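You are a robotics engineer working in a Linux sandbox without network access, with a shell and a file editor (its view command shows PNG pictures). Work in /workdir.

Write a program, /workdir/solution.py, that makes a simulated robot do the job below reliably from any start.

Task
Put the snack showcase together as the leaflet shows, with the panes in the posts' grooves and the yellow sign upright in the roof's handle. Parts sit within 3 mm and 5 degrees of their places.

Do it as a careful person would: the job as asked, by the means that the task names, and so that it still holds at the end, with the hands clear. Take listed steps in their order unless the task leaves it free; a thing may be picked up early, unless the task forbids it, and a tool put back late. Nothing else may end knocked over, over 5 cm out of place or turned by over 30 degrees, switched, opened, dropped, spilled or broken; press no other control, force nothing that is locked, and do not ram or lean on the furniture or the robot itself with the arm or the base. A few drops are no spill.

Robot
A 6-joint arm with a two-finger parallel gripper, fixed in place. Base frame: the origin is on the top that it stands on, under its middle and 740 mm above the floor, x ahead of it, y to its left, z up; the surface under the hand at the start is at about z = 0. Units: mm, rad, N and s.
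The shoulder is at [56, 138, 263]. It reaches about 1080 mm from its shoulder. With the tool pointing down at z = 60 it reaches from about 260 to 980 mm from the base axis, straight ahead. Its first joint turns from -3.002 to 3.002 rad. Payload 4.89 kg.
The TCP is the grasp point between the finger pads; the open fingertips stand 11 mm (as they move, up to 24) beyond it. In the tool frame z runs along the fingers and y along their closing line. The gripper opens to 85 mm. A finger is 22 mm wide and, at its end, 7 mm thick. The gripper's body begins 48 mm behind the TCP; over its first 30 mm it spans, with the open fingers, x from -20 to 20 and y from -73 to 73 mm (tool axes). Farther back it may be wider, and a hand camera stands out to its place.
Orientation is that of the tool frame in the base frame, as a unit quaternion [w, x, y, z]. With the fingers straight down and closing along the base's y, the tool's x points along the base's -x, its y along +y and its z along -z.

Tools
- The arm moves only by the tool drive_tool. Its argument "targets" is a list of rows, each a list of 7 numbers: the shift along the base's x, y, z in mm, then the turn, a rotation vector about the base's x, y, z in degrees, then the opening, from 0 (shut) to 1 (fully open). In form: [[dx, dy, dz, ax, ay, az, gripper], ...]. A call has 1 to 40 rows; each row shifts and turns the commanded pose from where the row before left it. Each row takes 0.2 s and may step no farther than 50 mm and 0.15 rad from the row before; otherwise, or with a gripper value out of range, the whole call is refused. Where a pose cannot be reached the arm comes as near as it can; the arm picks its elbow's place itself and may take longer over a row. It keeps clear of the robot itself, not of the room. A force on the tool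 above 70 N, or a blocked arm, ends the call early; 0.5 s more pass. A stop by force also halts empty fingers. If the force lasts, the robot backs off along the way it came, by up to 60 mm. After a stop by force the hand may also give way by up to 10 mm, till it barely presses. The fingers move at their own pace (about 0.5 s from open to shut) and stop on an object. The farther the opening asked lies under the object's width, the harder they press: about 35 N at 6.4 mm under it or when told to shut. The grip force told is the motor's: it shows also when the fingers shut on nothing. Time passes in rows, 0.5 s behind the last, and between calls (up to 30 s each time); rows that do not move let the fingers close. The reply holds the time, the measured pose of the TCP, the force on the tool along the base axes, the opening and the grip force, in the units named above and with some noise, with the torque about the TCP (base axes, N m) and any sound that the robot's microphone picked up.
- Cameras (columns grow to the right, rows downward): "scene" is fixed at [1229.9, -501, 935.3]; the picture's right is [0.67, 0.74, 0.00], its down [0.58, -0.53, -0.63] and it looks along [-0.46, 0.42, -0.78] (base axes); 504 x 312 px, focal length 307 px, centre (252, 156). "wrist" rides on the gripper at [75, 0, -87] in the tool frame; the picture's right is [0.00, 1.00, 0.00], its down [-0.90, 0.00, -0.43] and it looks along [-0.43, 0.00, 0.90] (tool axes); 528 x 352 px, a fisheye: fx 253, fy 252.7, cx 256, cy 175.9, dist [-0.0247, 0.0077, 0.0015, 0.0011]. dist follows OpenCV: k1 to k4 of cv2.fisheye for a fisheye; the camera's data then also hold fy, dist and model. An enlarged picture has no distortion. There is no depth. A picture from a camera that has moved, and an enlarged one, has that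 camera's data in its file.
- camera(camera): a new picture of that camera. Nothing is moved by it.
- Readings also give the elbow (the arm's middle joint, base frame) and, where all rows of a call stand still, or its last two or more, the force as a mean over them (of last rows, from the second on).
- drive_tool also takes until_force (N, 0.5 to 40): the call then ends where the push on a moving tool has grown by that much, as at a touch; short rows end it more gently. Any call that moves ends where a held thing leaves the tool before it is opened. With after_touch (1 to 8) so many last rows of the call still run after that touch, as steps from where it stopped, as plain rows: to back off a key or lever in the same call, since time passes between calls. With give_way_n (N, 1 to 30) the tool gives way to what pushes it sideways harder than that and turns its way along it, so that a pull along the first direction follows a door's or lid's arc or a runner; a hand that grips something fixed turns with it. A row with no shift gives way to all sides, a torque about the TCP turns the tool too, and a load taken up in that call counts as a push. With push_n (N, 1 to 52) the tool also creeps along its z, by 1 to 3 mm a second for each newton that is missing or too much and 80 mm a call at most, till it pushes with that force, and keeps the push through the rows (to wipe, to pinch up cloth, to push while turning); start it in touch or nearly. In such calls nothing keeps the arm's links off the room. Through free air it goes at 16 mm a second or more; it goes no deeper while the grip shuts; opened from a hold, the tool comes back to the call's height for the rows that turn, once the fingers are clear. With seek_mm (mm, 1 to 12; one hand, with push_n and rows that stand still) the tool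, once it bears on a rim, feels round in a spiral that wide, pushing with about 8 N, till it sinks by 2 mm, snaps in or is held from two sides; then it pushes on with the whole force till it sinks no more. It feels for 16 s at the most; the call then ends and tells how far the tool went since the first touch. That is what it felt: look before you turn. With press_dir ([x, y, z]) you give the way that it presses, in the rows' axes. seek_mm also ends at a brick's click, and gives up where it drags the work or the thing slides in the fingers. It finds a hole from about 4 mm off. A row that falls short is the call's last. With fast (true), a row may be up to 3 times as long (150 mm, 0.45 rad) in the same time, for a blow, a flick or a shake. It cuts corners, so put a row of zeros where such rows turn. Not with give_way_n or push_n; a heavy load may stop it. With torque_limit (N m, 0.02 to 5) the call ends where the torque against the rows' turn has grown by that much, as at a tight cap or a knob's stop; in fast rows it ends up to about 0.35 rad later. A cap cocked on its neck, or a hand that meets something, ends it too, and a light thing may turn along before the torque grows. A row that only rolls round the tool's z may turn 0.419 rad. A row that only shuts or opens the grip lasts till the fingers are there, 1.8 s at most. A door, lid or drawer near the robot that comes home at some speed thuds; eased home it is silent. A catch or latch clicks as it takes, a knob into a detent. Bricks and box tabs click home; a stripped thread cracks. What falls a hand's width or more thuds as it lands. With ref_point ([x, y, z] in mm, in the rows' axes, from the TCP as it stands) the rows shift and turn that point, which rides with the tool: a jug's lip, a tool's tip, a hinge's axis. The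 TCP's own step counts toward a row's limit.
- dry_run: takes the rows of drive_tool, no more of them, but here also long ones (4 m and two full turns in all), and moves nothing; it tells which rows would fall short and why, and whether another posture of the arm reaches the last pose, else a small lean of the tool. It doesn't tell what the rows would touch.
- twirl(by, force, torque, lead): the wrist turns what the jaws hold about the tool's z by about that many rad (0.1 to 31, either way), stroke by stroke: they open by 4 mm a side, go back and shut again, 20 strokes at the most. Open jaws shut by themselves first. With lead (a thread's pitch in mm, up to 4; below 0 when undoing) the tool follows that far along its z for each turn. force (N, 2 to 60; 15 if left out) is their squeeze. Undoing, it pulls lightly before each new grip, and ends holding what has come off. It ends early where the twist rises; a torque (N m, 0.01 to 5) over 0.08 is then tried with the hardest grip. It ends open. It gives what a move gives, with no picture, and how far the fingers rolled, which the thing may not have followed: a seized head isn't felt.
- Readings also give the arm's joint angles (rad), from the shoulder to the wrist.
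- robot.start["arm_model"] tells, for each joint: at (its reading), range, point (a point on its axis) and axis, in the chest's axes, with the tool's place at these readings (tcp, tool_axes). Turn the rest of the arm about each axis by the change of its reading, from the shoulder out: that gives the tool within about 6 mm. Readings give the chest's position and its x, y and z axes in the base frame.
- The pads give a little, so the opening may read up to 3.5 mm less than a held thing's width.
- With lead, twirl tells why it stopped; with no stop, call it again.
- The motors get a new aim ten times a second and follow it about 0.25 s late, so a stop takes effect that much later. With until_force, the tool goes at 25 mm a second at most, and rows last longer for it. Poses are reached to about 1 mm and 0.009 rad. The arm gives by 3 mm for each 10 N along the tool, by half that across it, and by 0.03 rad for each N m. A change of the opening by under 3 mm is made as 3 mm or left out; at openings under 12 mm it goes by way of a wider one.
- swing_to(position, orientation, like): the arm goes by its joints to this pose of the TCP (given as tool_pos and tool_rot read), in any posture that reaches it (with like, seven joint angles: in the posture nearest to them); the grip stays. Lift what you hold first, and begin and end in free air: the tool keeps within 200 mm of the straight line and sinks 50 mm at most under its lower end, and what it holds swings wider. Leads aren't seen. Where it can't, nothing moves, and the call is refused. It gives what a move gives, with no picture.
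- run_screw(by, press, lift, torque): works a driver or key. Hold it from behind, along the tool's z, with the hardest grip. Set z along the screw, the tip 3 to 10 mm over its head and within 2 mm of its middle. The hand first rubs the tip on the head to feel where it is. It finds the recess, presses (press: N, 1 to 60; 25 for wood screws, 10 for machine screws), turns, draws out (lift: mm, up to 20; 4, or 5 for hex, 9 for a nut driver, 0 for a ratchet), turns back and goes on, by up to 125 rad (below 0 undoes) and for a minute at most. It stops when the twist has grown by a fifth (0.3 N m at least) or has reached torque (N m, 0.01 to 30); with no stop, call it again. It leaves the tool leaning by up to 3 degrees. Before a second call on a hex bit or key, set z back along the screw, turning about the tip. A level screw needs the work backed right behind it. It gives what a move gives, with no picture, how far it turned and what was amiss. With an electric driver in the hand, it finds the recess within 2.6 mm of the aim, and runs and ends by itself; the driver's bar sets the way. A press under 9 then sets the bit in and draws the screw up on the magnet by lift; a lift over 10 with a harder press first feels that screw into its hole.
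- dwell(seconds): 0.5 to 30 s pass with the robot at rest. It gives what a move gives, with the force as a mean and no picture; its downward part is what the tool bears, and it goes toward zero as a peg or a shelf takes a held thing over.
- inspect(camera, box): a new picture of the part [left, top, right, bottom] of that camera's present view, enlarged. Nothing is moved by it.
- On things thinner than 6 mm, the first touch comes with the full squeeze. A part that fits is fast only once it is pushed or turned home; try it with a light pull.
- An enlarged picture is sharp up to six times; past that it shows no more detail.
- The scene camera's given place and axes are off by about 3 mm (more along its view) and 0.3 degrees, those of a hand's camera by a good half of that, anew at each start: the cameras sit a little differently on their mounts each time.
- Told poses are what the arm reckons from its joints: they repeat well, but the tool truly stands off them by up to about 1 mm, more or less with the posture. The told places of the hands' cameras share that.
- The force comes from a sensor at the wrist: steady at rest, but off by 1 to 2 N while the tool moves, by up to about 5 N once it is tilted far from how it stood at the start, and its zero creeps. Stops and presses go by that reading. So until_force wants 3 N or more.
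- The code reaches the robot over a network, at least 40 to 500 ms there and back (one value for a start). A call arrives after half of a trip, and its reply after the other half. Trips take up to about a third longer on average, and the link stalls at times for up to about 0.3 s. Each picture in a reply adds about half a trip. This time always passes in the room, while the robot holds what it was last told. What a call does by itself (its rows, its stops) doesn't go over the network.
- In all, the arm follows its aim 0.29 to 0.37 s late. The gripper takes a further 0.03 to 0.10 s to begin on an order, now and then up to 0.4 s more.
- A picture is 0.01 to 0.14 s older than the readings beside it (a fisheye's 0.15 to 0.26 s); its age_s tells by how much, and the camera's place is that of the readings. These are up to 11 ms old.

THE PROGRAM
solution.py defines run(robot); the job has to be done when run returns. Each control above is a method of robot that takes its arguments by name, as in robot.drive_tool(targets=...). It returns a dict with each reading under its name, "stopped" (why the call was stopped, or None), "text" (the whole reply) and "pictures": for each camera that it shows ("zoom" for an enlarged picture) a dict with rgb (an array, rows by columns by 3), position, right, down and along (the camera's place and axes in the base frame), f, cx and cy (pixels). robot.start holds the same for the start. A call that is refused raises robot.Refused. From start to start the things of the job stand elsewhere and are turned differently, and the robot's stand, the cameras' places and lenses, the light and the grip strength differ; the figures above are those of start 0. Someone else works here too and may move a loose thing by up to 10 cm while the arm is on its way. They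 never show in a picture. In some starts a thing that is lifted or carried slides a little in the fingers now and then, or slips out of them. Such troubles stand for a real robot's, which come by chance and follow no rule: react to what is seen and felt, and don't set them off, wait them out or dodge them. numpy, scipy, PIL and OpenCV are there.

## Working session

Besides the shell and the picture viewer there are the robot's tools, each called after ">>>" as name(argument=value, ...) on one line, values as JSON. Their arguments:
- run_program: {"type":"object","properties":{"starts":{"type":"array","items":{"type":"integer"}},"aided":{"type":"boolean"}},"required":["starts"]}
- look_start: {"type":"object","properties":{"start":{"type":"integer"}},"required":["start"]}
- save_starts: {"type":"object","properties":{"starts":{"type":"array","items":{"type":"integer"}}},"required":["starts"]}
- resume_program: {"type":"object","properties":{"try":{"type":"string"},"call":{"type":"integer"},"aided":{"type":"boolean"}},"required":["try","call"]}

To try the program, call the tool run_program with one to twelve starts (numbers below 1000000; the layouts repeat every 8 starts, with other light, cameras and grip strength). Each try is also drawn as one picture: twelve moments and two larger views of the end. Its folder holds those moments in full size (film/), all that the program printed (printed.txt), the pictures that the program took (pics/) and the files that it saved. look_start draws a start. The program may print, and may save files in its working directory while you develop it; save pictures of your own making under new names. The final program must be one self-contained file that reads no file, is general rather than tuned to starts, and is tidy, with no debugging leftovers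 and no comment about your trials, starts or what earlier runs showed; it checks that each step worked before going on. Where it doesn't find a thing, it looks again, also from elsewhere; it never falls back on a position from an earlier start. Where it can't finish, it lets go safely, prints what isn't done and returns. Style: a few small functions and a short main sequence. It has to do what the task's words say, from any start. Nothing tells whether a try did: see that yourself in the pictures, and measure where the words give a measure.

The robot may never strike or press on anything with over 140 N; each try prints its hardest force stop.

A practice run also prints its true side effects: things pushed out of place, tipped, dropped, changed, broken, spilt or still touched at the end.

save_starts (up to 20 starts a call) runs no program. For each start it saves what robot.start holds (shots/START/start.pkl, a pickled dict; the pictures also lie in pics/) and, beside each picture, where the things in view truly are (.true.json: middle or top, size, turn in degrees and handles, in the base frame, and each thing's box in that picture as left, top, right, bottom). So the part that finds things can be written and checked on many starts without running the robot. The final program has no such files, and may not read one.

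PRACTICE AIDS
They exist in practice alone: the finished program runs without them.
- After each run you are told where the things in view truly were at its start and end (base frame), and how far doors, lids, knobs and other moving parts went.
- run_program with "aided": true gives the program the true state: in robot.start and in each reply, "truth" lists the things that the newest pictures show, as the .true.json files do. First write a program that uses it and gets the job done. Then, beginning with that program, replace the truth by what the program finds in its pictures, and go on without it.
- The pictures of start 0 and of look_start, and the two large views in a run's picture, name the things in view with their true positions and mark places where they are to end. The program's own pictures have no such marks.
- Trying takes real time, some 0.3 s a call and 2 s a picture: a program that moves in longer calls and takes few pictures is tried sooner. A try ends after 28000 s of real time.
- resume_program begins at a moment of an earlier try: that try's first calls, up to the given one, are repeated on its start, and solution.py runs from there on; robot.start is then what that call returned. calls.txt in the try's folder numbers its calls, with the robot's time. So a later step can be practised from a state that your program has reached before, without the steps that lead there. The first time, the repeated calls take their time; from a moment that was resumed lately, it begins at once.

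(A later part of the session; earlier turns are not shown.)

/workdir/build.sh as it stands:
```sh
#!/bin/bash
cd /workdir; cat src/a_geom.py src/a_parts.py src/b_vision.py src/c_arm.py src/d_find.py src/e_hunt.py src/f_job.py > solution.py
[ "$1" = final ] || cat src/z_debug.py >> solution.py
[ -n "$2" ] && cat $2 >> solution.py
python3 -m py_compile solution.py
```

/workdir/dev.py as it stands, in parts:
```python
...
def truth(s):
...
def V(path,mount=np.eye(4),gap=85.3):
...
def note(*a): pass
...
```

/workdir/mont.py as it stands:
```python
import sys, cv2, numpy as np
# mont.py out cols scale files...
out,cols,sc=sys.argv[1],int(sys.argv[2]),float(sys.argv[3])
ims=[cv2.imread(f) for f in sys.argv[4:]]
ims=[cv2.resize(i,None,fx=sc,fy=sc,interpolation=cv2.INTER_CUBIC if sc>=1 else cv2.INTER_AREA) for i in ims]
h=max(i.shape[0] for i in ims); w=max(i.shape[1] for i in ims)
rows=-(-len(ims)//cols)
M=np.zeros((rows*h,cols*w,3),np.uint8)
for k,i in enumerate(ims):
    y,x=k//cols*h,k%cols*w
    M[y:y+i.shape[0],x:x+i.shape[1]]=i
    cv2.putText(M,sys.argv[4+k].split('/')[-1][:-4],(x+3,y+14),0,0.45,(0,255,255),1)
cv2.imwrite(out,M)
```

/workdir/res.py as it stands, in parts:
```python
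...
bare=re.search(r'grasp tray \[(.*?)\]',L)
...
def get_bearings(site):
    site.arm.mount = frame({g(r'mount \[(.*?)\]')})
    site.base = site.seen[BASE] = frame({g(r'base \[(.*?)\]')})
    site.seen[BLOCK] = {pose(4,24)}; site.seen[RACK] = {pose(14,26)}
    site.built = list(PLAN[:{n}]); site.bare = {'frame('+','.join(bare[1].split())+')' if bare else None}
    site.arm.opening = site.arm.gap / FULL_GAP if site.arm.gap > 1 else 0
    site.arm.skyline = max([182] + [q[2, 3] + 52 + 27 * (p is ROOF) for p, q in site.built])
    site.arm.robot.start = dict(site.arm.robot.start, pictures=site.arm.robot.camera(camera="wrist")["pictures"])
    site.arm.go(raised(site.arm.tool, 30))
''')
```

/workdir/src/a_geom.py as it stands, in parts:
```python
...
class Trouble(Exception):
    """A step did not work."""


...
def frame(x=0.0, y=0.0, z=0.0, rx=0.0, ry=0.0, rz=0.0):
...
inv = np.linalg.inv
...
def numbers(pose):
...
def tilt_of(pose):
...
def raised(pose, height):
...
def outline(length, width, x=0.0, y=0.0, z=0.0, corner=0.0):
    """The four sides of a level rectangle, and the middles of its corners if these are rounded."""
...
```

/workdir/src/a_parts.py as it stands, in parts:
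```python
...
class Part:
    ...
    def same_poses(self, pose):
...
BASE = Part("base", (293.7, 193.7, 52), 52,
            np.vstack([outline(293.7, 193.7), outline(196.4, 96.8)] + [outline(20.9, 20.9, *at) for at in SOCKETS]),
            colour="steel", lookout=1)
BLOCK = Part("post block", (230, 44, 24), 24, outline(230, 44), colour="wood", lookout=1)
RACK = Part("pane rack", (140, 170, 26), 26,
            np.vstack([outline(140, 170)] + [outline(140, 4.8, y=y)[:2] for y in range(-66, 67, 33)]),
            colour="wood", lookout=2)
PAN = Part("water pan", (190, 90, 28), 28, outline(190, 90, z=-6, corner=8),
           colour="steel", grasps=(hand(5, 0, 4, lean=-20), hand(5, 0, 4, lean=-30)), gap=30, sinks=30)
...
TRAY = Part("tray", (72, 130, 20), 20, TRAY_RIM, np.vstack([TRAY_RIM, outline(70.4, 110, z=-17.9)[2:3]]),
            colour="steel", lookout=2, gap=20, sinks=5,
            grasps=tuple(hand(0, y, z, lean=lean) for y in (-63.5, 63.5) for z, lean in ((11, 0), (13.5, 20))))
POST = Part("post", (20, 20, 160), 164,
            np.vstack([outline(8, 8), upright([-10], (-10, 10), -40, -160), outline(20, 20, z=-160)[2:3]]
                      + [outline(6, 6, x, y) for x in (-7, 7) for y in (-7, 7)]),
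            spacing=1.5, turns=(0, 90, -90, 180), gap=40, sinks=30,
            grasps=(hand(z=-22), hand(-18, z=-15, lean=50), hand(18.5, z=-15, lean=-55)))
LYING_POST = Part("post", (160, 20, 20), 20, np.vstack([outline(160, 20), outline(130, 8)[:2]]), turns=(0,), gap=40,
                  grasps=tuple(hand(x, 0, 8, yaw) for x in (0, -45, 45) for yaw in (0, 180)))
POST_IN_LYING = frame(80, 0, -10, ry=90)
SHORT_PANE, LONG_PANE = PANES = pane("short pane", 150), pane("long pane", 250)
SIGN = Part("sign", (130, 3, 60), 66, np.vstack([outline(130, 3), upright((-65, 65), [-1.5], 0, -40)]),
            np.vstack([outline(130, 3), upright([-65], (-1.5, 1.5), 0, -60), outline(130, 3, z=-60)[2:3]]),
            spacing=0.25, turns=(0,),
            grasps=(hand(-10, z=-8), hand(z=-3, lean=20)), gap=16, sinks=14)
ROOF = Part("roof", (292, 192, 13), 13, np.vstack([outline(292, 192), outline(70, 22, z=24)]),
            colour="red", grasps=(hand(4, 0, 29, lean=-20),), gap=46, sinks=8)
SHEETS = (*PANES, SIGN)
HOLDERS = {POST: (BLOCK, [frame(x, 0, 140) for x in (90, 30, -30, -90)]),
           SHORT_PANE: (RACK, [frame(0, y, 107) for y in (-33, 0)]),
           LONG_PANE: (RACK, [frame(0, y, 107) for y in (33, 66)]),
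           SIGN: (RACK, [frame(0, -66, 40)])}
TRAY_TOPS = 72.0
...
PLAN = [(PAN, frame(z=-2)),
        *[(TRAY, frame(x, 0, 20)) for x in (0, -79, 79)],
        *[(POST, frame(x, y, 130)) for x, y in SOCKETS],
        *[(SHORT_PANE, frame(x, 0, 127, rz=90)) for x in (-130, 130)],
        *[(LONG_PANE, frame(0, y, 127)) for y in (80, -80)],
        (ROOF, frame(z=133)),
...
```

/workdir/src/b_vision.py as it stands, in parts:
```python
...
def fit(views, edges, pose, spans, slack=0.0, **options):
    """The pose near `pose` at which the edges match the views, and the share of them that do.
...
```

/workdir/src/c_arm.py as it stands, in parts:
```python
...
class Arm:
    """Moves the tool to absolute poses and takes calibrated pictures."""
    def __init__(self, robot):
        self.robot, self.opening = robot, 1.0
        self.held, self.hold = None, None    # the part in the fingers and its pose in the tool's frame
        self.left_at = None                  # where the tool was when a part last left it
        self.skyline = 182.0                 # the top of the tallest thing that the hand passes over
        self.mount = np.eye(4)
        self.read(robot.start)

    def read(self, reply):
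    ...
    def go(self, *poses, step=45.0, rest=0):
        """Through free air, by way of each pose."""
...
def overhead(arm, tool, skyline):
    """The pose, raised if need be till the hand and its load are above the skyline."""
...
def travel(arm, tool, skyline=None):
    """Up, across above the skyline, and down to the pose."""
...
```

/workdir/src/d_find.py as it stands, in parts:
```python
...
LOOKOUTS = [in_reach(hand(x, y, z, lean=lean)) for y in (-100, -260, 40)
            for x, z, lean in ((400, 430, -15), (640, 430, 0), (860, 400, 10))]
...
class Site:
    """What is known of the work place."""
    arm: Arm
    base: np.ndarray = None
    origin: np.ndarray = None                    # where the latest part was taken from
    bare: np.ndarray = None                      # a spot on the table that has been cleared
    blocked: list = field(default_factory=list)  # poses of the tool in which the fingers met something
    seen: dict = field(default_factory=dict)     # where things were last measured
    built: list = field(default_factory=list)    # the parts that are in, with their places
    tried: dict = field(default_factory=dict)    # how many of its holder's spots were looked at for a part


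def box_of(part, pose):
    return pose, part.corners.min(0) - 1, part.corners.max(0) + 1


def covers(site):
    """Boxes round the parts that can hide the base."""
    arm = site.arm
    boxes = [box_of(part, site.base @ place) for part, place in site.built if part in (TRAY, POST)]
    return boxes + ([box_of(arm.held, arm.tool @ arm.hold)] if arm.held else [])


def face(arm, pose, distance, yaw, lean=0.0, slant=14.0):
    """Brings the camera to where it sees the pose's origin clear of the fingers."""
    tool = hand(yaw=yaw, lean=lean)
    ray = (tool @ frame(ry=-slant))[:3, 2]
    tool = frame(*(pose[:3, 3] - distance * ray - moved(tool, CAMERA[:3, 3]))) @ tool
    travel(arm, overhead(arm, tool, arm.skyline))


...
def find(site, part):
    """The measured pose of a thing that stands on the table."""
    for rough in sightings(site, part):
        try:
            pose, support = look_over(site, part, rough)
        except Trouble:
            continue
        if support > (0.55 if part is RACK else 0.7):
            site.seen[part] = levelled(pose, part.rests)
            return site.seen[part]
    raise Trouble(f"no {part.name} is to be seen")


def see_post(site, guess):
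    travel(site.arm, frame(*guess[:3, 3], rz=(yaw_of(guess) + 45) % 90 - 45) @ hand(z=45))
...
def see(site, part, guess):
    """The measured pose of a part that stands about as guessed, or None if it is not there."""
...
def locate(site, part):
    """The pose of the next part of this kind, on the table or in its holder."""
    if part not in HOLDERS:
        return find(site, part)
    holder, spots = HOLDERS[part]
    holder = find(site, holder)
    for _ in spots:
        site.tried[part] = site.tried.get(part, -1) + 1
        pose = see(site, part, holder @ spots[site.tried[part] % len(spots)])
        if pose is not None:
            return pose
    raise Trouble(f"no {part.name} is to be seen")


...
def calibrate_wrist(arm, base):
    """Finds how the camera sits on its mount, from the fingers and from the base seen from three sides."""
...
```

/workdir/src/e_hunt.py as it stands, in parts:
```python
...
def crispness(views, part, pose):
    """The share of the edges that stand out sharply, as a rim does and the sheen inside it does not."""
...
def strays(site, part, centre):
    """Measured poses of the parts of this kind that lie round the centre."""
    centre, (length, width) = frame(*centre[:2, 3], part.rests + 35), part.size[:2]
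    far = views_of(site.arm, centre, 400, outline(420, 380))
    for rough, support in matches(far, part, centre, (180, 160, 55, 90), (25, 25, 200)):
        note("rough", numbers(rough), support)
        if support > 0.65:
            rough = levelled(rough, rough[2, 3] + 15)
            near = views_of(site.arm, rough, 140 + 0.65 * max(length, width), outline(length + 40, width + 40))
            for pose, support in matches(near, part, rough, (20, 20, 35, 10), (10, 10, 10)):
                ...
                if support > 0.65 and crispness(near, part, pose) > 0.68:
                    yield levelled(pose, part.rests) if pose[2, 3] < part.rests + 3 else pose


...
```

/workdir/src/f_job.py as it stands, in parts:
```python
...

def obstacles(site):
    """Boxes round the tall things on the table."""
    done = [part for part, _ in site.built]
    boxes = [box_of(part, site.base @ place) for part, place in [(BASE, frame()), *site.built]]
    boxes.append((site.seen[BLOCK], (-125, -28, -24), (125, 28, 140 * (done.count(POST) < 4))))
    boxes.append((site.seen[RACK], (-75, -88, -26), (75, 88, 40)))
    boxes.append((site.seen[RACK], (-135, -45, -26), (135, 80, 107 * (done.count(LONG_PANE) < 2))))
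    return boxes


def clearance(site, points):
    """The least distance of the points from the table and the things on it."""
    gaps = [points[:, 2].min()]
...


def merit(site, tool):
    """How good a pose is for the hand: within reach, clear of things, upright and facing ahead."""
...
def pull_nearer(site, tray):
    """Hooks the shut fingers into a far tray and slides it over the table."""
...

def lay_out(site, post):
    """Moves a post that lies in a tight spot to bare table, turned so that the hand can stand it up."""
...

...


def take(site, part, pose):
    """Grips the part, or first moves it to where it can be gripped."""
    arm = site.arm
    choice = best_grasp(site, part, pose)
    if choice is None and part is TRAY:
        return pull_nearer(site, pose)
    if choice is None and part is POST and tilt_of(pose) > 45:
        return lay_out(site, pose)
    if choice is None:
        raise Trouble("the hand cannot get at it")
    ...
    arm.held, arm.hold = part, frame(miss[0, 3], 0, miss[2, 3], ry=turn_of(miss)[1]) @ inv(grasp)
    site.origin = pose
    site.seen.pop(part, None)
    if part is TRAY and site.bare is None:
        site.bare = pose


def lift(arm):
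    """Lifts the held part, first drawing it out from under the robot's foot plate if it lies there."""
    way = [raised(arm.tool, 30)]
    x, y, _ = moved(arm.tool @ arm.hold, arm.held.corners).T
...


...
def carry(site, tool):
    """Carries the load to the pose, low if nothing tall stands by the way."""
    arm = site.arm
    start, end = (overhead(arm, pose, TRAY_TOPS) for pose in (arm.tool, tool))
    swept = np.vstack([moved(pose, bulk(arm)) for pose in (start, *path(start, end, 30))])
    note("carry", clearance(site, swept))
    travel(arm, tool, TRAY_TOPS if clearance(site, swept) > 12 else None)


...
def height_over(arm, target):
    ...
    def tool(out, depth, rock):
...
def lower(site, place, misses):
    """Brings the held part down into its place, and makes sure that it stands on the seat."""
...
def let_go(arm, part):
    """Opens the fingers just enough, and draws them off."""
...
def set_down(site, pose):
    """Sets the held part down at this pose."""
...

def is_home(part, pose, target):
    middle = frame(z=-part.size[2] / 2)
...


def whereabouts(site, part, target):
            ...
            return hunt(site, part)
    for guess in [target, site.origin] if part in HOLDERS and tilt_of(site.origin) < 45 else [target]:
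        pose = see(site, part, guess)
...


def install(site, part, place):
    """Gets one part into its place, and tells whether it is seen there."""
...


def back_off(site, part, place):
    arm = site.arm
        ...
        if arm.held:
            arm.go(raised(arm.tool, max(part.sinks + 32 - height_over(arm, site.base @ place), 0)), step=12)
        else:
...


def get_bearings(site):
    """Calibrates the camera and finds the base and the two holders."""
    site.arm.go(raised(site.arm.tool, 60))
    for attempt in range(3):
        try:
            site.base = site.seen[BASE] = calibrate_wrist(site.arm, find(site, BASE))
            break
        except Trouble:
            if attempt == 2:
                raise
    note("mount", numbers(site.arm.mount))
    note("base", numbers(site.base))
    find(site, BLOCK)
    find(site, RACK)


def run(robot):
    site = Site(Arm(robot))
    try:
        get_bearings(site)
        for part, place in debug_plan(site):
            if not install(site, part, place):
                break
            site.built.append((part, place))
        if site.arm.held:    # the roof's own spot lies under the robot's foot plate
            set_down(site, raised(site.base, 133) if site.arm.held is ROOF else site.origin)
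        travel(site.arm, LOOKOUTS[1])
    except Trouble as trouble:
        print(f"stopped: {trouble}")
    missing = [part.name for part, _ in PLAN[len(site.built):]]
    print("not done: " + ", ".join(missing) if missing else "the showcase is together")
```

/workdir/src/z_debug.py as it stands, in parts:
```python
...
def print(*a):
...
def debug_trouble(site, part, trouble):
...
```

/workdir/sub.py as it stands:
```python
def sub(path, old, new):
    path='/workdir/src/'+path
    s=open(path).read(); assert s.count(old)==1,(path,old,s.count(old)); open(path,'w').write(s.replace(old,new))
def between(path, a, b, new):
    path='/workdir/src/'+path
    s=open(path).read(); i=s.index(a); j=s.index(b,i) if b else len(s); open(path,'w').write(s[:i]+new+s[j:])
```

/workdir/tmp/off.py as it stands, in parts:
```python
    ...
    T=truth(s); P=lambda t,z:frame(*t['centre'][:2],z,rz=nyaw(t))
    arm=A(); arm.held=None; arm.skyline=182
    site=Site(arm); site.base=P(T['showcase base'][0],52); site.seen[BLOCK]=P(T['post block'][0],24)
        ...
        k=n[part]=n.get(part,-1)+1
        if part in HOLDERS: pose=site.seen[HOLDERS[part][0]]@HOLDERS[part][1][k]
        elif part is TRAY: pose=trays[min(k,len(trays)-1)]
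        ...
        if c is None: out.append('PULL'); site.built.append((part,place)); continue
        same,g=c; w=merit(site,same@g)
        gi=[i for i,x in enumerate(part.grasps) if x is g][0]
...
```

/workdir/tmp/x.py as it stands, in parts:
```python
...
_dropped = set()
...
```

View /workdir/tmp/m.png

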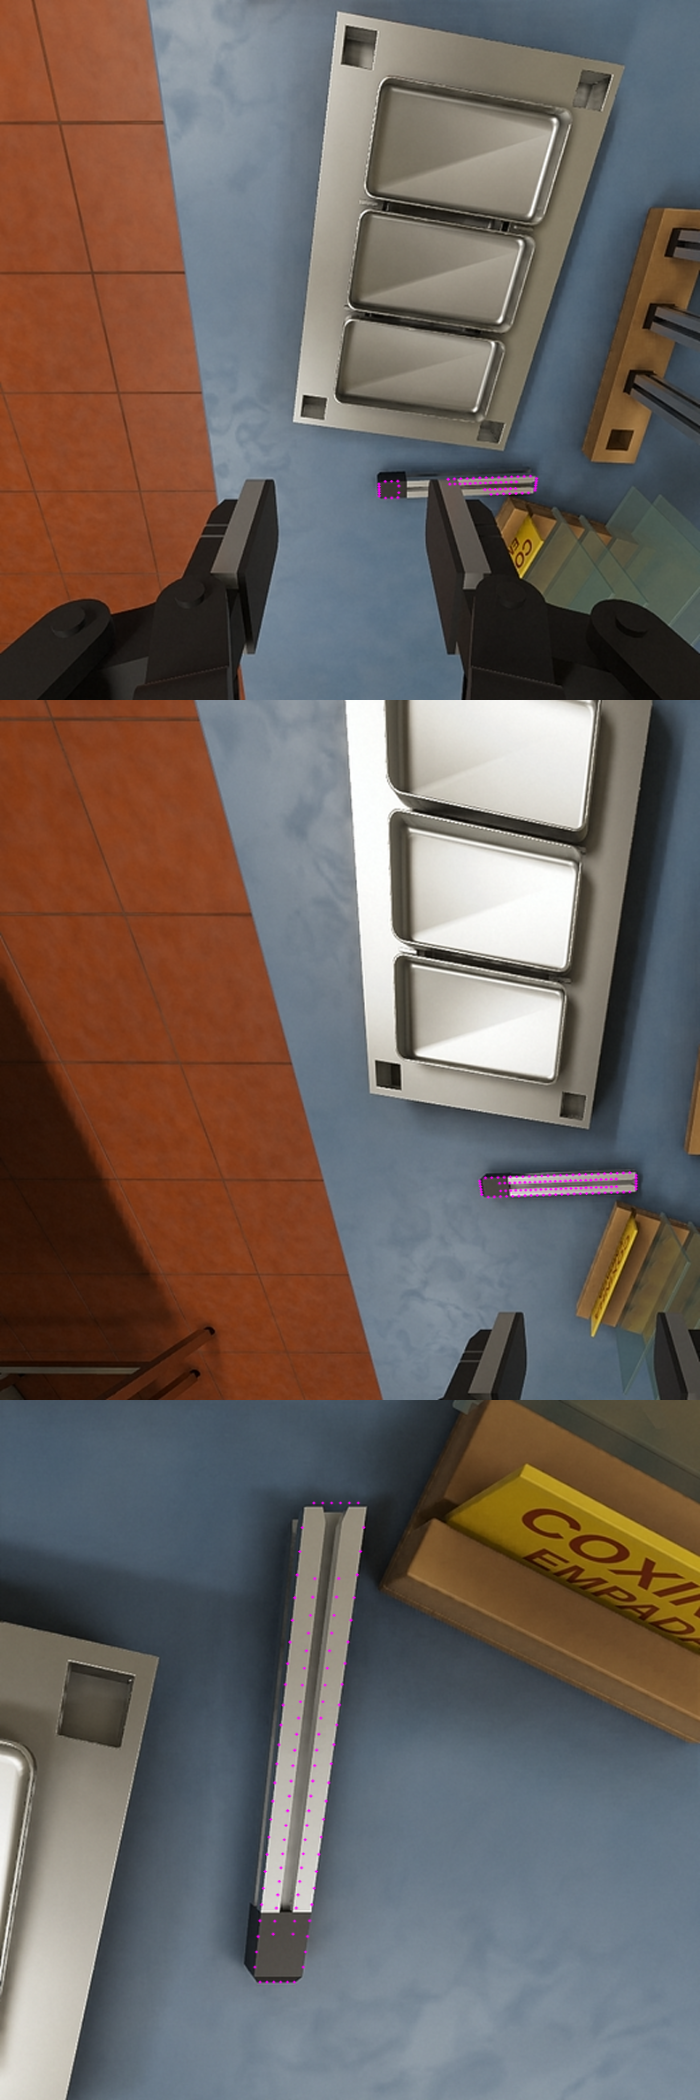

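```bash
cd /workdir && python3 - <<'E'
from sub import *
sub('a_parts.py','''(160, 20, 20), 20, np.vstack([outline(160, 20), outline(130, 8)[:2]]), turns''','''(157.5, 20, 20), 20, np.vstack([outline(157.5, 20), outline(95, 5)[:2]]), turns''')
sub('a_parts.py','frame(80, 0, -10, ry=90)','frame(78.75, 0, -10, ry=90)')
E
cat > tmp/h6.py <<'E'
exec(open('dev.py').read())
d='runs/022_start4'; mount=frame(0.81,-0.75,-1.92,0.11,-0.17,0.05)
vs=[V(f'{d}/pics/{i}_zoom.png',mount,40) for i in (327,329,331)]
p=frame(812.17,-134.25,21,.14,.08,-87.75)
for L,W,g in ((157.5,20,5),(157,20,4.5),(158,20,5),(157,19.5,4.6),(156.5,20,4.6)):
    LYING_POST.edges=np.vstack([outline(L,W),outline(95,g)[:2]]); q,s=fit(vs,LYING_POST.edges,p,(1,1,1,1,1,1),2.0); print(L,W,g,numbers(q),s,crispness(vs,LYING_POST,q))
E
python3 tmp/h6.py
```

```text
157.5 20 5 [ 812.12 -133.04   22.32    0.13   -0.01  -87.74] 0.9858156028368794 0.9716312056737588
157 20 4.5 [ 812.11 -132.83   22.41    0.08   -0.11  -87.75] 0.9468085106382979 0.9787234042553191
158 20 5 [ 812.16 -134.     22.37    0.07   -0.13  -87.74] 0.9574468085106383 0.975177304964539
157 19.5 4.6 [ 812.15 -133.05   22.94    0.71   -0.32  -87.76] 0.9565217391304348 0.9818840579710145
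156.5 20 4.6 [ 812.13 -133.17   22.39    0.05   -0.11  -87.75] 0.9574468085106383 0.9822695035460993
```

```bash
cd /workdir && sed -i 's/if pose\[2, 3\] < part.rests + 3 else/if pose[2, 3] < part.rests + 4.5 else/' src/e_hunt.py && ./build.sh dev tmp/x.py
```

```text
(no output)
```

>>> resume_program(try="021_start4", call=268, aided=true)

```text
start 4: the program ran to its end; ended at 1179 s after 345 calls; force stops 0; side effects: none; picture: runs/023_start4/film.png
truly, at the start (base frame, mm): showcase base middle [592.0, -176.0, 29.0], turned -9.0 degrees; water pan middle [298.0, -34.0, 14.0], turned -6.0 degrees; snack tray middle [816.0, -262.0, 10.0], turned -5.0 degrees; snack tray middle [915.0, -306.0, 10.0], turned 1.0 degrees; snack tray middle [1040.0, -283.0, 10.0], turned 22.0 degrees; corner post middle [576.0, 28.0, 84.0], turned -3.0 degrees; corner post middle [636.0, 25.0, 84.0], turned -3.0 degrees; corner post middle [696.0, 21.0, 84.0], turned -3.0 degrees; corner post middle [756.0, 18.0, 84.0], turned -3.0 degrees; short pane middle [917.0, -45.0, 70.0], turned -19.0 degrees; short pane middle [927.0, -14.0, 70.0], turned -19.0 degrees; long pane middle [938.0, 18.0, 70.0], turned -19.0 degrees; long pane middle [948.0, 49.0, 70.0], turned -19.0 degrees; showcase roof middle [254.0, -238.0, 20.0], turned 6.0 degrees; snack sign middle [906.0, -78.0, 36.0], turned -19.0 degrees; post block middle [666.0, 23.0, 12.0], turned -3.0 degrees
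truly, at the end (base frame, mm): showcase base middle [592.0, -176.0, 29.0], turned -9.0 degrees; water pan middle [593.0, -176.0, 36.0], turned -8.0 degrees; snack tray middle [593.0, -176.0, 62.0], turned -9.0 degrees; snack tray middle [515.0, -164.0, 62.0], turned -9.0 degrees; snack tray middle [671.0, -188.0, 62.0], turned -9.0 degrees; corner post middle [576.0, 28.0, 84.0], turned -3.0 degrees; corner post middle [636.0, 25.0, 84.0], turned -3.0 degrees; corner post middle [773.0, 16.0, 34.0], turned 169.0 degrees; corner post middle [709.0, -275.0, 102.0], turned 81.0 degrees; short pane middle [917.0, -45.0, 70.0], turned -19.0 degrees; short pane middle [928.0, -14.0, 70.0], turned -19.0 degrees; long pane middle [938.0, 18.0, 70.0], turned -19.0 degrees; long pane middle [948.0, 49.0, 70.0], turned -19.0 degrees; showcase roof middle [254.0, -238.0, 20.0], turned 6.0 degrees; snack sign middle [906.0, -78.0, 36.0], turned -19.0 degrees; post block middle [666.0, 23.0, 12.0], turned -3.0 degrees
post: it slipped out of the fingers
post: the hand cannot get at it
post: the hand cannot get at it
post: the hand cannot get at it
post: the hand cannot get at it
post: the hand cannot get at it
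post: the hand cannot get at it
post: the hand cannot get at it
post: the hand cannot get at it
post: the hand cannot get at it
post: the hand cannot get at it
post: the hand cannot get at it
not done: post, post, post, short pane, short pane, long pane, long pane, roof, sign
```

```bash
cd /workdir && grep -E "DROP|HUNTED|TRUTH|gra|hold|lower|seek|see |!!" runs/023_start4/log.txt | sed 's/  */ /g; s/.name.: //; s/.size.: [^y]*//; s/.foot.*//' | cut -c1-130 | head -30
```

```text
[4:531] see post [9.19 0.87 0. 0. 0. 2.38] 0.11
[6:535] see post [4.05 0.65 0. 0. 0. 1.01] 0.32
[20:560] HUNTED [ 812.32 -134.3 10. ] tilt 90.0 yaw 92.27
[20:560] TRUTH {'corner post', 'centre': [812.0, -135.0, 10.0], yaw': -178.0, 'tilt': 90, 
[20:560] grasp post [ 812.27 -133.05 20. 0. 0. 92.27] [ 0. 0. 8. 0. 180. 0.]
[27:583] grab post 20.0 [ 0.7 -1. 0.9]
[34:602] see post [-1.35 0.6 0. 0. 0. -1.35] 0.3
[36:605] see post [ -7.45 -6.93 0. -0. -0. -90.69] 0.08
[50:629] HUNTED [ 816.4 -262.41 10. ] tilt 90.0 yaw 60.2
[50:629] TRUTH {'corner post', 'centre': [816.0, -263.0, 10.0], yaw': 150.0, 'tilt': 90, 
[50:629] grasp post [ 856.16 -192.99 10. -46.88 80.87 46.88] [-18. 0. -15. 0. 130. 0.]
[55:646] grab post 20.0 [ 0.4 -0.1 0.5]
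[59:654] hold post [ 0.76 0.04 -0.1 0.05 -0.77 0.08] 0.76
[59:654] hold post [ 4.07 0.06 -2.76 -0.01 -2.58 0.01] 0.77
[59:654] hold post [ 5.27 0.06 -3.77 -0.02 -3.23 0.01] 0.84
[65:667] lower post True [ 0.13 0.53 9.51 -0.06 0.2 0.08] [ 0. -0.5 -6.7] [-0.11 0.07 -0.04]
[70:676] see post [-0.74 0.56 0. 0. 0. -0. ] 0.99
[74:681] see post [4. 0.3 0. 0. 0. 0.42] 0.33
[76:684] see post [-1.2 0.18 0. 0. 0. -0.08] 0.9
[76:684] grasp post [695.35 22.06 164. 0. 0. -3.36] [ 0. 0. -22. 0. 180. 0.]
[82:694] grab post 20.0 [ 1.1 -0.5 0.8]
[84:697] DROP post [ 67.51 210.51 167.19 -0.58 -0.03 5.18]
[86:701] !! post: it slipped out of the fingers
[93:710] see post [ 9.27 -1.26 0. 0. 0. -3.66] 0.23
[95:714] see post [4.85 1.09 0. 0. 0. 0.42] 0.4
[109:739] HUNTED [773.39 17. 35.62] tilt 89.93 yaw -3.31
[109:739] TRUTH {'corner post', 'centre': [773.0, 16.0, 34.0], yaw': 169.0, 'tilt': 90, 
[109:739] !! post: the hand cannot get at it
[116:756] see post [ 7.03 -1.2 0. 0. 0. -0.02] 0.2
[118:760] see post [4.9 1.25 0. 0. 0. 0.15] 0.37
```

View /workdir/runs/023_start4/film/11_1179s.png

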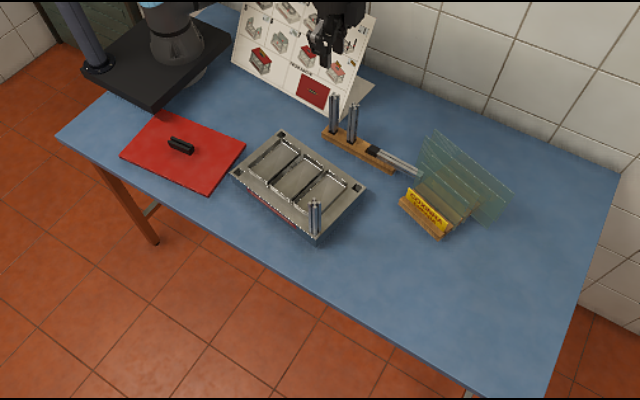

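```bash
cd /workdir && python3 - <<'E'
from sub import *
between('a_parts.py','HOLDERS = {','TRAY_TOPS','''HOLDERS = {POST: BLOCK, SHORT_PANE: RACK, LONG_PANE: RACK, SIGN: RACK}
SPOTS = {POST: [frame(x, 0, 140) for x in (90, 30, -30, -90)], SIGN: [frame(0, -66, 40)],
         SHORT_PANE: [frame(0, y, 107) for y in (-33, 0)], LONG_PANE: [frame(0, y, 107) for y in (33, 66)]}
''')
sub('a_parts.py','for x in (0, -45, 45) for yaw','for x in (0, -20, 20, -40, 40, -60, 60) for yaw')
sub('d_find.py','''    tried: dict = field(default_factory=dict)    # how many of its holder's spots were looked at for a part
''','''    stock: dict = field(default_factory=lambda: {part: list(spots) for part, spots in SPOTS.items()})
''')
between('d_find.py','def box_of','def covers','''def box_of(part, pose, margin=1):
    return pose, part.corners.min(0) - margin, part.corners.max(0) + margin


''')
between('d_find.py','    holder, spots = HOLDERS[part]','    raise Trouble(f"no {part.name} is to be seen")\n\n\ndef base_stayed','''    holder, spots = find(site, HOLDERS[part]), site.stock[part]
    for _ in range(len(spots)):
        pose = see(site, part, holder @ spots[0])
        if pose is not None:
            return pose
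        spots.append(spots.pop(0))
''')
between('f_job.py','def obstacles','def clearance','''def obstacles(site):
    """Boxes round the tall things on the table."""
    boxes = [box_of(part, site.base @ place) for part, place in [(BASE, frame()), *site.built]]
    boxes += [box_of(holder, site.seen[holder], 4) for holder in (BLOCK, RACK)]
    return boxes + [box_of(part, site.seen[HOLDERS[part]] @ spot, np.array((8, 6, 1)))
                    for part, spots in site.stock.items() for spot in spots]


''')
sub('f_job.py','''    site.origin = pose
    site.seen.pop(part, None)
''','''    if site.origin is None and part in HOLDERS:
        del site.stock[part][0]
    site.origin = pose
    site.seen.pop(part, None)
''')
s=open('/workdir/tmp/off.py').read()
s=s.replace("pose=site.seen[HOLDERS[part][0]]@HOLDERS[part][1][k]","pose=site.seen[HOLDERS[part]]@SPOTS[part][k]").replace("        same,g=c;","        if part in HOLDERS: del site.stock[part][0]\n        same,g=c;")
open('/workdir/tmp/off.py','w').write(s)
s=open('/workdir/res.py').read()
s=s.replace("    site.arm.opening =","    for p, _ in site.built: site.stock.get(p, [0]).pop(0)\n    site.arm.opening =")
open('/workdir/res.py','w').write(s)
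E
python3 tmp/off.py
```

```text
0 water 21 g0 y1 >28 y-2 | tray 38 g0 y3 >37 y-2 LOW | PULL | post 30 g0 y-1 >37 y-2 LOW | post 37 g0 y-1 >37 y-2 LOW | short 11 g0 y-26 >5 y88 | sign 32 g0 y-26 >37 y-2
1 water 32 g0 y15 >29 y2 LOW | tray 36 g0 y-5 >37 y2 LOW | PULL | post 31 g0 y1 >37 y2 LOW | post 37 g0 y1 >37 y2 LOW | short 16 g0 y-3 >5 y92 | sign 36 g0 y-3 >37 y2
2 water 29 g0 y1 >30 y9 LOW | tray 29 g1 y1 >31 y9 LOW | tray 29 g1 y1 >31 y9 LOW | post 30 g0 y-4 >39 y9 LOW | post 36 g0 y-4 >39 y9 LOW | short 14 g0 y-9 >3 y99 | sign 35 g0 y-9 >39 y9
3 water 30 g0 y6 >28 y-0 LOW | tray 36 g0 y-4 >37 y-0 LOW | tray 25 g3 y-8 >-1 y180 LOW | post 31 g0 y1 >37 y-0 LOW | post 37 g0 y1 >37 y-0 LOW | short 10 g0 y-31 >5 y90 | sign 31 g0 y-31 >37 y-0
4 water 28 g0 y-6 >26 y-9 LOW | tray 29 g1 y1 >27 y-9 LOW | PULL | post 30 g0 y-3 >35 y-9 LOW | post 36 g0 y-3 >35 y-9 LOW | short 12 g0 y-19 >7 y81 | sign 33 g0 y-19 >35 y-9
5 water 29 g0 y-0 >29 y4 LOW | tray 37 g0 y1 >38 y4 LOW | PULL | post 28 g0 y-12 >38 y4 LOW | post 35 g0 y-12 >38 y4 LOW | short 19 g0 y14 >4 y94 | sign 40 g0 y14 >38 y4
6 water 31 g0 y19 >29 y4 | tray 28 g1 y-6 >30 y4 LOW | PULL | post 32 g0 y7 >38 y4 LOW | post 38 g0 y7 >38 y4 LOW | short 11 g0 y-25 >4 y94 | sign 9 g0 y-25 >38 y4
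7 water 21 g1 y-21 >16 y-9 LOW | tray 38 g0 y6 >35 y-9 LOW | PULL | post 32 g0 y8 >35 y-9 LOW | post 39 g0 y8 >35 y-9 LOW | short 15 g0 y35 >7 y81 | sign 36 g0 y35 >35 y-9
```

```bash
cd /workdir && python3 - <<'E'
from sub import *
sub('f_job.py','''    travel(arm, tool, TRAY_TOPS if clearance(site, swept) > 12 else None)''','''    travel(arm, tool, TRAY_TOPS if arm.held in (PAN, TRAY) and clearance(site, swept) > 12 else None)''')
sub('f_job.py','''"""Carries the load to the pose, low if nothing tall stands by the way."""''','''"""Carries the load to the pose; a dish goes low if nothing tall stands by the way."""''')
E
python3 res.py 021_start4 5
cat > tmp/x1.py <<'E'
DROPS = {POST: 3}
_dropped.add((POST, 5))
def debug_plan(site): return PLAN[5:8]
_wh = whereabouts
_first = [1]
def whereabouts(site, part, target):
    if _first: _first.pop(); site.origin = site.seen[BLOCK] @ frame(30, 0, 140); site.arm.left_at = site.arm.tool; site.stock[POST].pop(0)
    return _wh(site, part, target)
E
cat tmp/drop.py tmp/r.py tmp/x1.py > tmp/x.py; ./build.sh dev tmp/x.py; sed -n '352,357p' runs/023_start4/calls.txt; head -2 runs/023_start4/calls.txt
```

```text
352 697.4 s drive_tool
353 698.9 s drive_tool
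354 700.7 s drive_tool
355 700.9 s camera
356 701.3 s camera
357 703.0 s drive_tool
1 1.2 s drive_tool
2 4.0 s drive_tool
```

>>> resume_program(try="023_start4", call=354, aided=true)

```text
start 4: the program ran to its end; ended at 1231 s after 253 calls; force stops 0; side effects: none; picture: runs/024_start4/film.png
truly, at the start (base frame, mm): showcase base middle [592.0, -176.0, 29.0], turned -9.0 degrees; water pan middle [298.0, -34.0, 14.0], turned -6.0 degrees; snack tray middle [816.0, -262.0, 10.0], turned -5.0 degrees; snack tray middle [915.0, -306.0, 10.0], turned 1.0 degrees; snack tray middle [1040.0, -283.0, 10.0], turned 22.0 degrees; corner post middle [576.0, 28.0, 84.0], turned -3.0 degrees; corner post middle [636.0, 25.0, 84.0], turned -3.0 degrees; corner post middle [696.0, 21.0, 84.0], turned -3.0 degrees; corner post middle [756.0, 18.0, 84.0], turned -3.0 degrees; short pane middle [917.0, -45.0, 70.0], turned -19.0 degrees; short pane middle [927.0, -14.0, 70.0], turned -19.0 degrees; long pane middle [938.0, 18.0, 70.0], turned -19.0 degrees; long pane middle [948.0, 49.0, 70.0], turned -19.0 degrees; showcase roof middle [254.0, -238.0, 20.0], turned 6.0 degrees; snack sign middle [906.0, -78.0, 36.0], turned -19.0 degrees; post block middle [666.0, 23.0, 12.0], turned -3.0 degrees
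truly, at the end (base frame, mm): showcase base middle [592.0, -176.0, 29.0], turned -9.0 degrees; water pan middle [593.0, -176.0, 36.0], turned -9.0 degrees; snack tray middle [593.0, -176.0, 62.0], turned -9.0 degrees; snack tray middle [515.0, -164.0, 62.0], turned -9.0 degrees; snack tray middle [671.0, -188.0, 62.0], turned -9.0 degrees; corner post middle [471.0, -43.0, 80.0], turned 2.0 degrees; corner post middle [733.0, -117.0, 102.0], turned -9.0 degrees; corner post middle [452.0, -236.0, 102.0], turned 81.0 degrees; corner post middle [709.0, -275.0, 102.0], turned 81.0 degrees; short pane middle [917.0, -45.0, 70.0], turned -19.0 degrees; short pane middle [928.0, -14.0, 70.0], turned -19.0 degrees; long pane middle [938.0, 18.0, 70.0], turned -19.0 degrees; long pane middle [948.0, 49.0, 70.0], turned -19.0 degrees; showcase roof middle [254.0, -238.0, 20.0], turned 6.0 degrees; snack sign middle [906.0, -78.0, 36.0], turned -19.0 degrees; post block middle [666.0, 23.0, 12.0], turned -3.0 degrees
post: it slipped out of the fingers
post: the arm did not get there (stopped in row 6: the arm was blocked (hand on something outside); the commanded pose is now the measured one)
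post: the arm did not get there (stopped in row 4: the arm was blocked (hand on something outside); the commanded pose is now the measured one)
not done: post, short pane, short pane, long pane, long pane, roof, sign
```

```bash
cd /workdir && grep -E "DROP|HUNTED|TRUTH|gra|hold|lower|seek|!!| at |reply|short" runs/024_start4/log.txt | sed 's/  */ /g; s/.name.: //; s/.size.: [^y]*//; s/.foot.*//; s/tool_rot.*ft_force/F/; s/elbow.*//' | cut -c1-230 | head -50
```

```text
[20:732] HUNTED [773.4 16.95 35.31] tilt 89.92 yaw -3.25
[20:732] TRUTH {'corner post', 'centre': [773.0, 16.0, 34.0], yaw': 169.0, 'tilt': 90, 
[20:732] grasp post [774.63 16.85 45.31 0.15 -0.08 -3.25] [ 0. 0. 8. 0. 180. 0.]
[26:748] grab post 20.0 [ 1.4 -0.3 0.6]
[49:796] HUNTED [ 816.49 -261.56 10. ] tilt 90.0 yaw 60.09
[49:796] TRUTH {'corner post', 'centre': [816.0, -262.0, 10.0], yaw': 57.0, 'tilt': 90, 
[49:796] grasp post [ 856.38 -192.22 10. -46.79 80.9 46.79] [-18. 0. -15. 0. 130. 0.]
[55:814] grab post 20.0 [ 0.7 -0.1 0.6]
[62:834] hold post [ 0.77 0.15 -0.11 0.13 -0.57 -0.06] 0.78
[62:834] hold post [ 3.47 0.19 -2.24 0.04 -2.04 -0.17] 0.8
[62:834] hold post [ 7.07 0.18 -5.2 0.05 -3.97 -0.16] 0.82
[65:841] lower post True [-0.16 -0.2 13.95 -0.11 -0.04 0.3 ] [ 2. -2.5 -9.4] [0.12 0.1 0.28]
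[74:857] grasp post [635.17 25.18 164. 0. 0. -3.33] [ 0. 0. -22. 0. 180. 0.]
[80:867] grab post 20.0 [ 1.6 -0.7 0.8]
[82:870] DROP post [ 15.64 209.07 166.7 0.12 0.01 5.06]
[87:878] hold post [ 3.17 -0.38 -0.03 -0.41 -0.25 -0.09] 0.33
[87:878] hold post [ 6.46 -0.11 18.61 -0.52 -1.32 -0.27] 0.56
[87:878] hold post [ 9.39 0.24 32.91 -0.19 -4.09 0.61] 0.97
[96:896] lower post True [-0.05 -0.22 1.84 0.04 -0.43 0.09] [ 1.3 -0.2 1. ] [ 0.16 0.2 -0.02]
[105:907] grasp post [575.51 28.61 164. 0. 0. -3.32] [ 0. 0. -22. 0. 180. 0.]
[111:918] grab post 20.0 [ 1. -0.9 0.5]
[113:923] DROP post [-140.74 112.87 305.4 -0.24 0.1 10.11]
[114:924] reply: t: 924.3 | tool_pos: [471.9, -42.7, 335.4] | F: [1.7, -0.8, -0.1] | mean force: [1.54, -0.8, -0.03] | moment: [0.12, 0.26, -0.04] | finger_gap: 40.5 | gripper_force: 0.0 | joint angles: [-0.433, -0.209, 0.0, 2.042
[115:926] reply: t: 926.0 | tool_pos: [471.9, -42.8, 335.4] | F: [1.5, -0.9, 0.2] | mean force: [1.58, -0.83, 0.02] | moment: [0.12, 0.23, -0.04] | finger_gap: 0.0 | gripper_force: 22.7 | joint angles: [-0.433, -0.209, 0.0, 2.042,
[115:926] !! post: it slipped out of the fingers
[115:926] at [471.9 -42.8 335.4] gap 0.0 F [ 1.5 -0.9 0.2] None
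[165:1032] reply: t: 1032.5 | tool_pos: [501.4, 254.7, 228.6] | F: [2.2, -2.1, 0.9] | mean force: [1.46, 2.72, 2.77] | moment: [0.08, 0.18, -0.1] | finger_gap: 39.6 | gripper_force: 0.0 | joint angles: [0.3, 0.319, 0.0, 1.719, 1.6
[165:1032] !! post: the arm did not get there (stopped in row 6: the arm was blocked (hand on something outside); the commanded pose is now the measured one)
[165:1032] at [501.4 254.7 228.6] gap 39.6 F [ 2.2 -2.1 0.9] stopped in row 6: the arm was blocked (hand on something outside); the commanded pose is n
[169:1036] reply: t: 1036.0 | tool_pos: [503.3, 256.0, 238.8] | F: [2.0, -1.8, 2.1] | moment: [0.22, 0.3, -0.09] | finger_gap: 40.0 | gripper_force: 0.2 | joint angles: [0.298, 0.318, 0.0, 1.693, 1.662, 1.653, -0.251] | 
[169:1036] !! post: the arm did not get there (stopped in row 4: the arm was blocked (hand on something outside); the commanded pose is now the measured one)
[253:1231] !! not done: post, short pane, short pane, long pane, long pane, roof, sign
```

```bash
cd /workdir && python3 - <<'E'
exec(open('dev.py').read())
for s in range(8):
    T=truth(s); print(s,[(t['centre'],t['size'],t['yaw']) for t in T.get('leaflet',[])], [k for k in T if k not in ('showcase base','water pan','snack tray','corner post','short pane','long pane','showcase roof','snack sign','post block','leaflet')])
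E
python3 mont.py tmp/m.png 4 0.7 shots/{0,1,2,3,4,5,6,7}/pics/000_scene.png
```

```text
0 [] []
1 [([376.0, 244.0, 133.0], [420.0, 193.0, 265.0], -2.0)] []
2 [([318.0, 222.0, 133.0], [420.0, 193.0, 265.0], -6.0)] []
3 [] []
4 [] []
5 [] []
6 [] []
7 [] []
```

View /workdir/tmp/m.png

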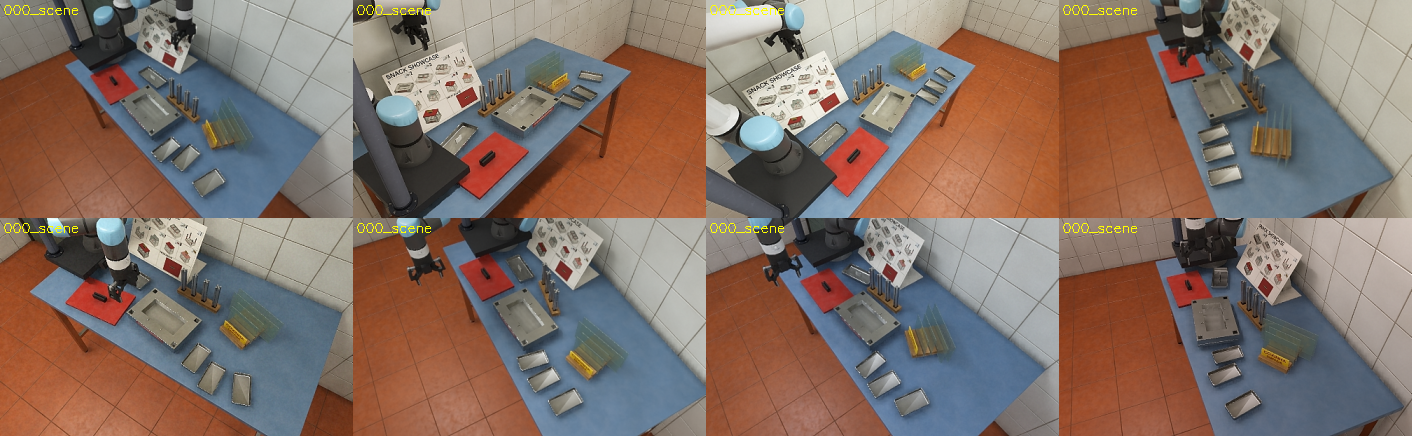

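```bash
cd /workdir && python3 - <<'E'
from sub import *
sub('c_arm.py','''        self.mount = np.eye(4)
''','''        self.leftmost = 110.0                # how near the leaflet and the wall the hand may go to look
        self.mount = np.eye(4)
''')
sub('d_find.py','''    travel(arm, overhead(arm, tool, arm.skyline))
''','''    tool[1, 3] = min(tool[1, 3], arm.leftmost)
    travel(arm, overhead(arm, tool, arm.skyline))
''')
sub('f_job.py','''    """Boxes round the tall things on the table."""
    boxes = [box_of(part, site.base @ place) for part, place in [(BASE, frame()), *site.built]]
''','''    """Boxes round the leaflet, the wall and the tall things on the table."""
    left = frame(y=site.arm.leftmost)
    boxes = [(left, (0, 20, 0), (620, 300, 270)), (left, (0, 160, 0), (1500, 300, 2000))]
    boxes += [box_of(part, site.base @ place) for part, place in [(BASE, frame()), *site.built]]
''')
sub('f_job.py','''    note("mount", numbers(site.arm.mount))
''','''    site.arm.leftmost = site.base[1, 3] + 280
    note("mount", numbers(site.arm.mount))
''')
between('f_job.py','def lay_out','def take(','')
sub('f_job.py','''    if choice is None and part is TRAY:
        return pull_nearer(site, pose)
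    if choice is None and part is POST and tilt_of(pose) > 45:
        return lay_out(site, pose)
''','''    if choice is None and part is TRAY and pose[2, 3] == TRAY.rests:
        return pull_nearer(site, pose)
    if choice is None and part is POST and tilt_of(pose) > 45:
        return take(site, LYING_POST, pose @ inv(POST_IN_LYING))
''')
sub('f_job.py','''    """Grips the part, or first moves it to where it can be gripped."""''','''    """Grips the part. A far tray is only drawn nearer, and a post that lies in a tight spot is taken as it lies."""''')
sub('f_job.py','''def is_home(''','''def lay_out(site):
    """Lays the held post on bare table, turned so that the hand can stand it up."""
    def worth(lying):
        return max(merit(site, same @ POST.grasps[1]) for same in POST.same_poses(lying @ POST_IN_LYING))

    set_down(site, max((frame(*site.bare[:2, 3], LYING_POST.rests, rz=yaw) for yaw in range(0, 360, 30)), key=worth))


def is_home(''')
sub('f_job.py','''    for guess in [target, site.origin] if part in HOLDERS and tilt_of(site.origin) < 45 else [target]:''',
'''    in_holder = part in HOLDERS and abs(site.origin[2, 3] - part.rests) < 3
    for guess in [target, site.origin] if in_holder else [target]:''')
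between('f_job.py','def install','def back_off','''def advance(site, part, place, misses):
    """Does the next stage of one part's way to its place; tells whether it is seen there."""
    arm, target = site.arm, site.base @ place
    if arm.held is LYING_POST:
        lay_out(site)
    elif arm.held:
        lower(site, place, misses)
        let_go(arm, part)
        arm.skyline = max(arm.skyline, target[2, 3] + 27 * (part is ROOF))
    else:
        pose = whereabouts(site, part, target)
        if pose is None:
            raise Lost(f"no {part.name} is to be seen")
        if is_home(part, pose, target):
            return True
        take(site, part, pose)
    return False


def install(site, part, place):
    """Gets one part into its place, trying again after each mishap."""
    arm, misses = site.arm, 0
    site.origin = arm.left_at = None
    for _ in range(16):
        try:
            if advance(site, part, place, misses):
                return
            misses = 0
        except Trouble as trouble:
            print(f"{part.name}: {trouble}")
            debug_trouble(site, part, trouble)
            misses += 1
            back_off(site, part, place)
    raise Stuck(f"the {part.name} does not go in")


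''')
sub('f_job.py','raise Lost(','raise Stuck(')
sub('f_job.py','''        site.bare = pose

''','''        site.bare = pose
    lift(arm)

''')
sub('a_geom.py','''    """A step did not work."""
''','''    """A step did not work, and may be tried again."""


class Stuck(Exception):
    """The job cannot go on."""
''')
between('f_job.py','def get_bearings','','''def get_bearings(site):
    """Calibrates the camera and finds the base and the two holders."""
    arm = site.arm
    for _ in range(3):
        try:
            arm.go(raised(arm.tool, 60))
            site.base = site.seen[BASE] = calibrate_wrist(arm, find(site, BASE))
            arm.leftmost = site.base[1, 3] + 280
            note("mount", numbers(site.arm.mount))
            note("base", numbers(site.base))
            find(site, BLOCK)
            find(site, RACK)
            return
        except Trouble as trouble:
            print(trouble)
    raise Stuck("the work place is not as expected")


def stand_clear(site):
    """Puts down what is still in the fingers and takes the hand away."""
    arm = site.arm
    try:
        if arm.held:    # the roof's own spot lies under the robot's foot plate
            set_down(site, raised(site.base, 133) if arm.held is ROOF else site.origin)
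        travel(arm, LOOKOUTS[1])
    except Trouble as trouble:
        print(trouble)


def run(robot):
    site = Site(Arm(robot))
    try:
        get_bearings(site)
        for part, place in debug_plan(site):
            install(site, part, place)
            site.built.append((part, place))
        print("the showcase is together")
    except Stuck as reason:
        print(f"{reason}; not done:", ", ".join(part.name for part, _ in PLAN[len(site.built):]))
    stand_clear(site)
''')
s=open('/workdir/tmp/off.py').read().replace("arm.skyline=182","arm.skyline=182; arm.leftmost=T['showcase base'][0]['centre'][1]+280"); open('/workdir/tmp/off.py','w').write(s)
s=open('/workdir/res.py').read().replace("    site.arm.opening =","    site.arm.leftmost = site.base[1, 3] + 280\n    site.arm.opening ="); open('/workdir/res.py','w').write(s)
E
python3 tmp/off.py | cut -c1-100; ./build.sh dev
```

```text
0 water 21 g0 y1 >28 y-2 | tray 38 g0 y3 >37 y-2 LOW | PULL | post 30 g0 y-1 >37 y-2 LOW | post 37 g
1 water 32 g0 y15 >29 y2 LOW | tray 36 g0 y-5 >37 y2 LOW | PULL | post 31 g0 y1 >37 y2 LOW | post 37
2 water 29 g0 y1 >30 y9 LOW | tray 29 g1 y1 >31 y9 LOW | tray 29 g1 y1 >31 y9 LOW | post 30 g0 y-4 >
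3 water 30 g0 y6 >28 y-0 LOW | tray 36 g0 y-4 >37 y-0 LOW | tray 25 g3 y-8 >-1 y180 LOW | post 31 g0
4 water 28 g0 y-6 >26 y-9 LOW | tray 29 g1 y1 >27 y-9 LOW | PULL | post 30 g0 y-3 >35 y-9 LOW | post
5 water 29 g0 y-0 >29 y4 LOW | tray 37 g0 y1 >38 y4 LOW | PULL | post 28 g0 y-12 >38 y4 LOW | post 2
6 water 31 g0 y19 >29 y4 | tray 28 g1 y-6 >30 y4 LOW | PULL | post 32 g0 y7 >38 y4 LOW | post 38 g0 
7 water 21 g1 y-21 >16 y-9 LOW | tray 38 g0 y6 >35 y-9 LOW | PULL | post 32 g0 y8 >35 y-9 LOW | post
```

```bash
cd /workdir && python3 - <<'E'
from sub import *
sub('f_job.py','''def lift(arm):''','''def lift(arm, height=30):''')
sub('f_job.py','''way = [raised(arm.tool, 30)]''','''way = [raised(arm.tool, height)]''')
sub('f_job.py','''            arm.go(raised(arm.tool, max(part.sinks + 32 - height_over(arm, site.base @ place), 0)), step=12)''','''            lift(arm, max(part.sinks + 32 - height_over(arm, site.base @ place), 0))''')
E
./build.sh dev; cp solution.py tmp/sol_025.py
```

```text
(no output)
```

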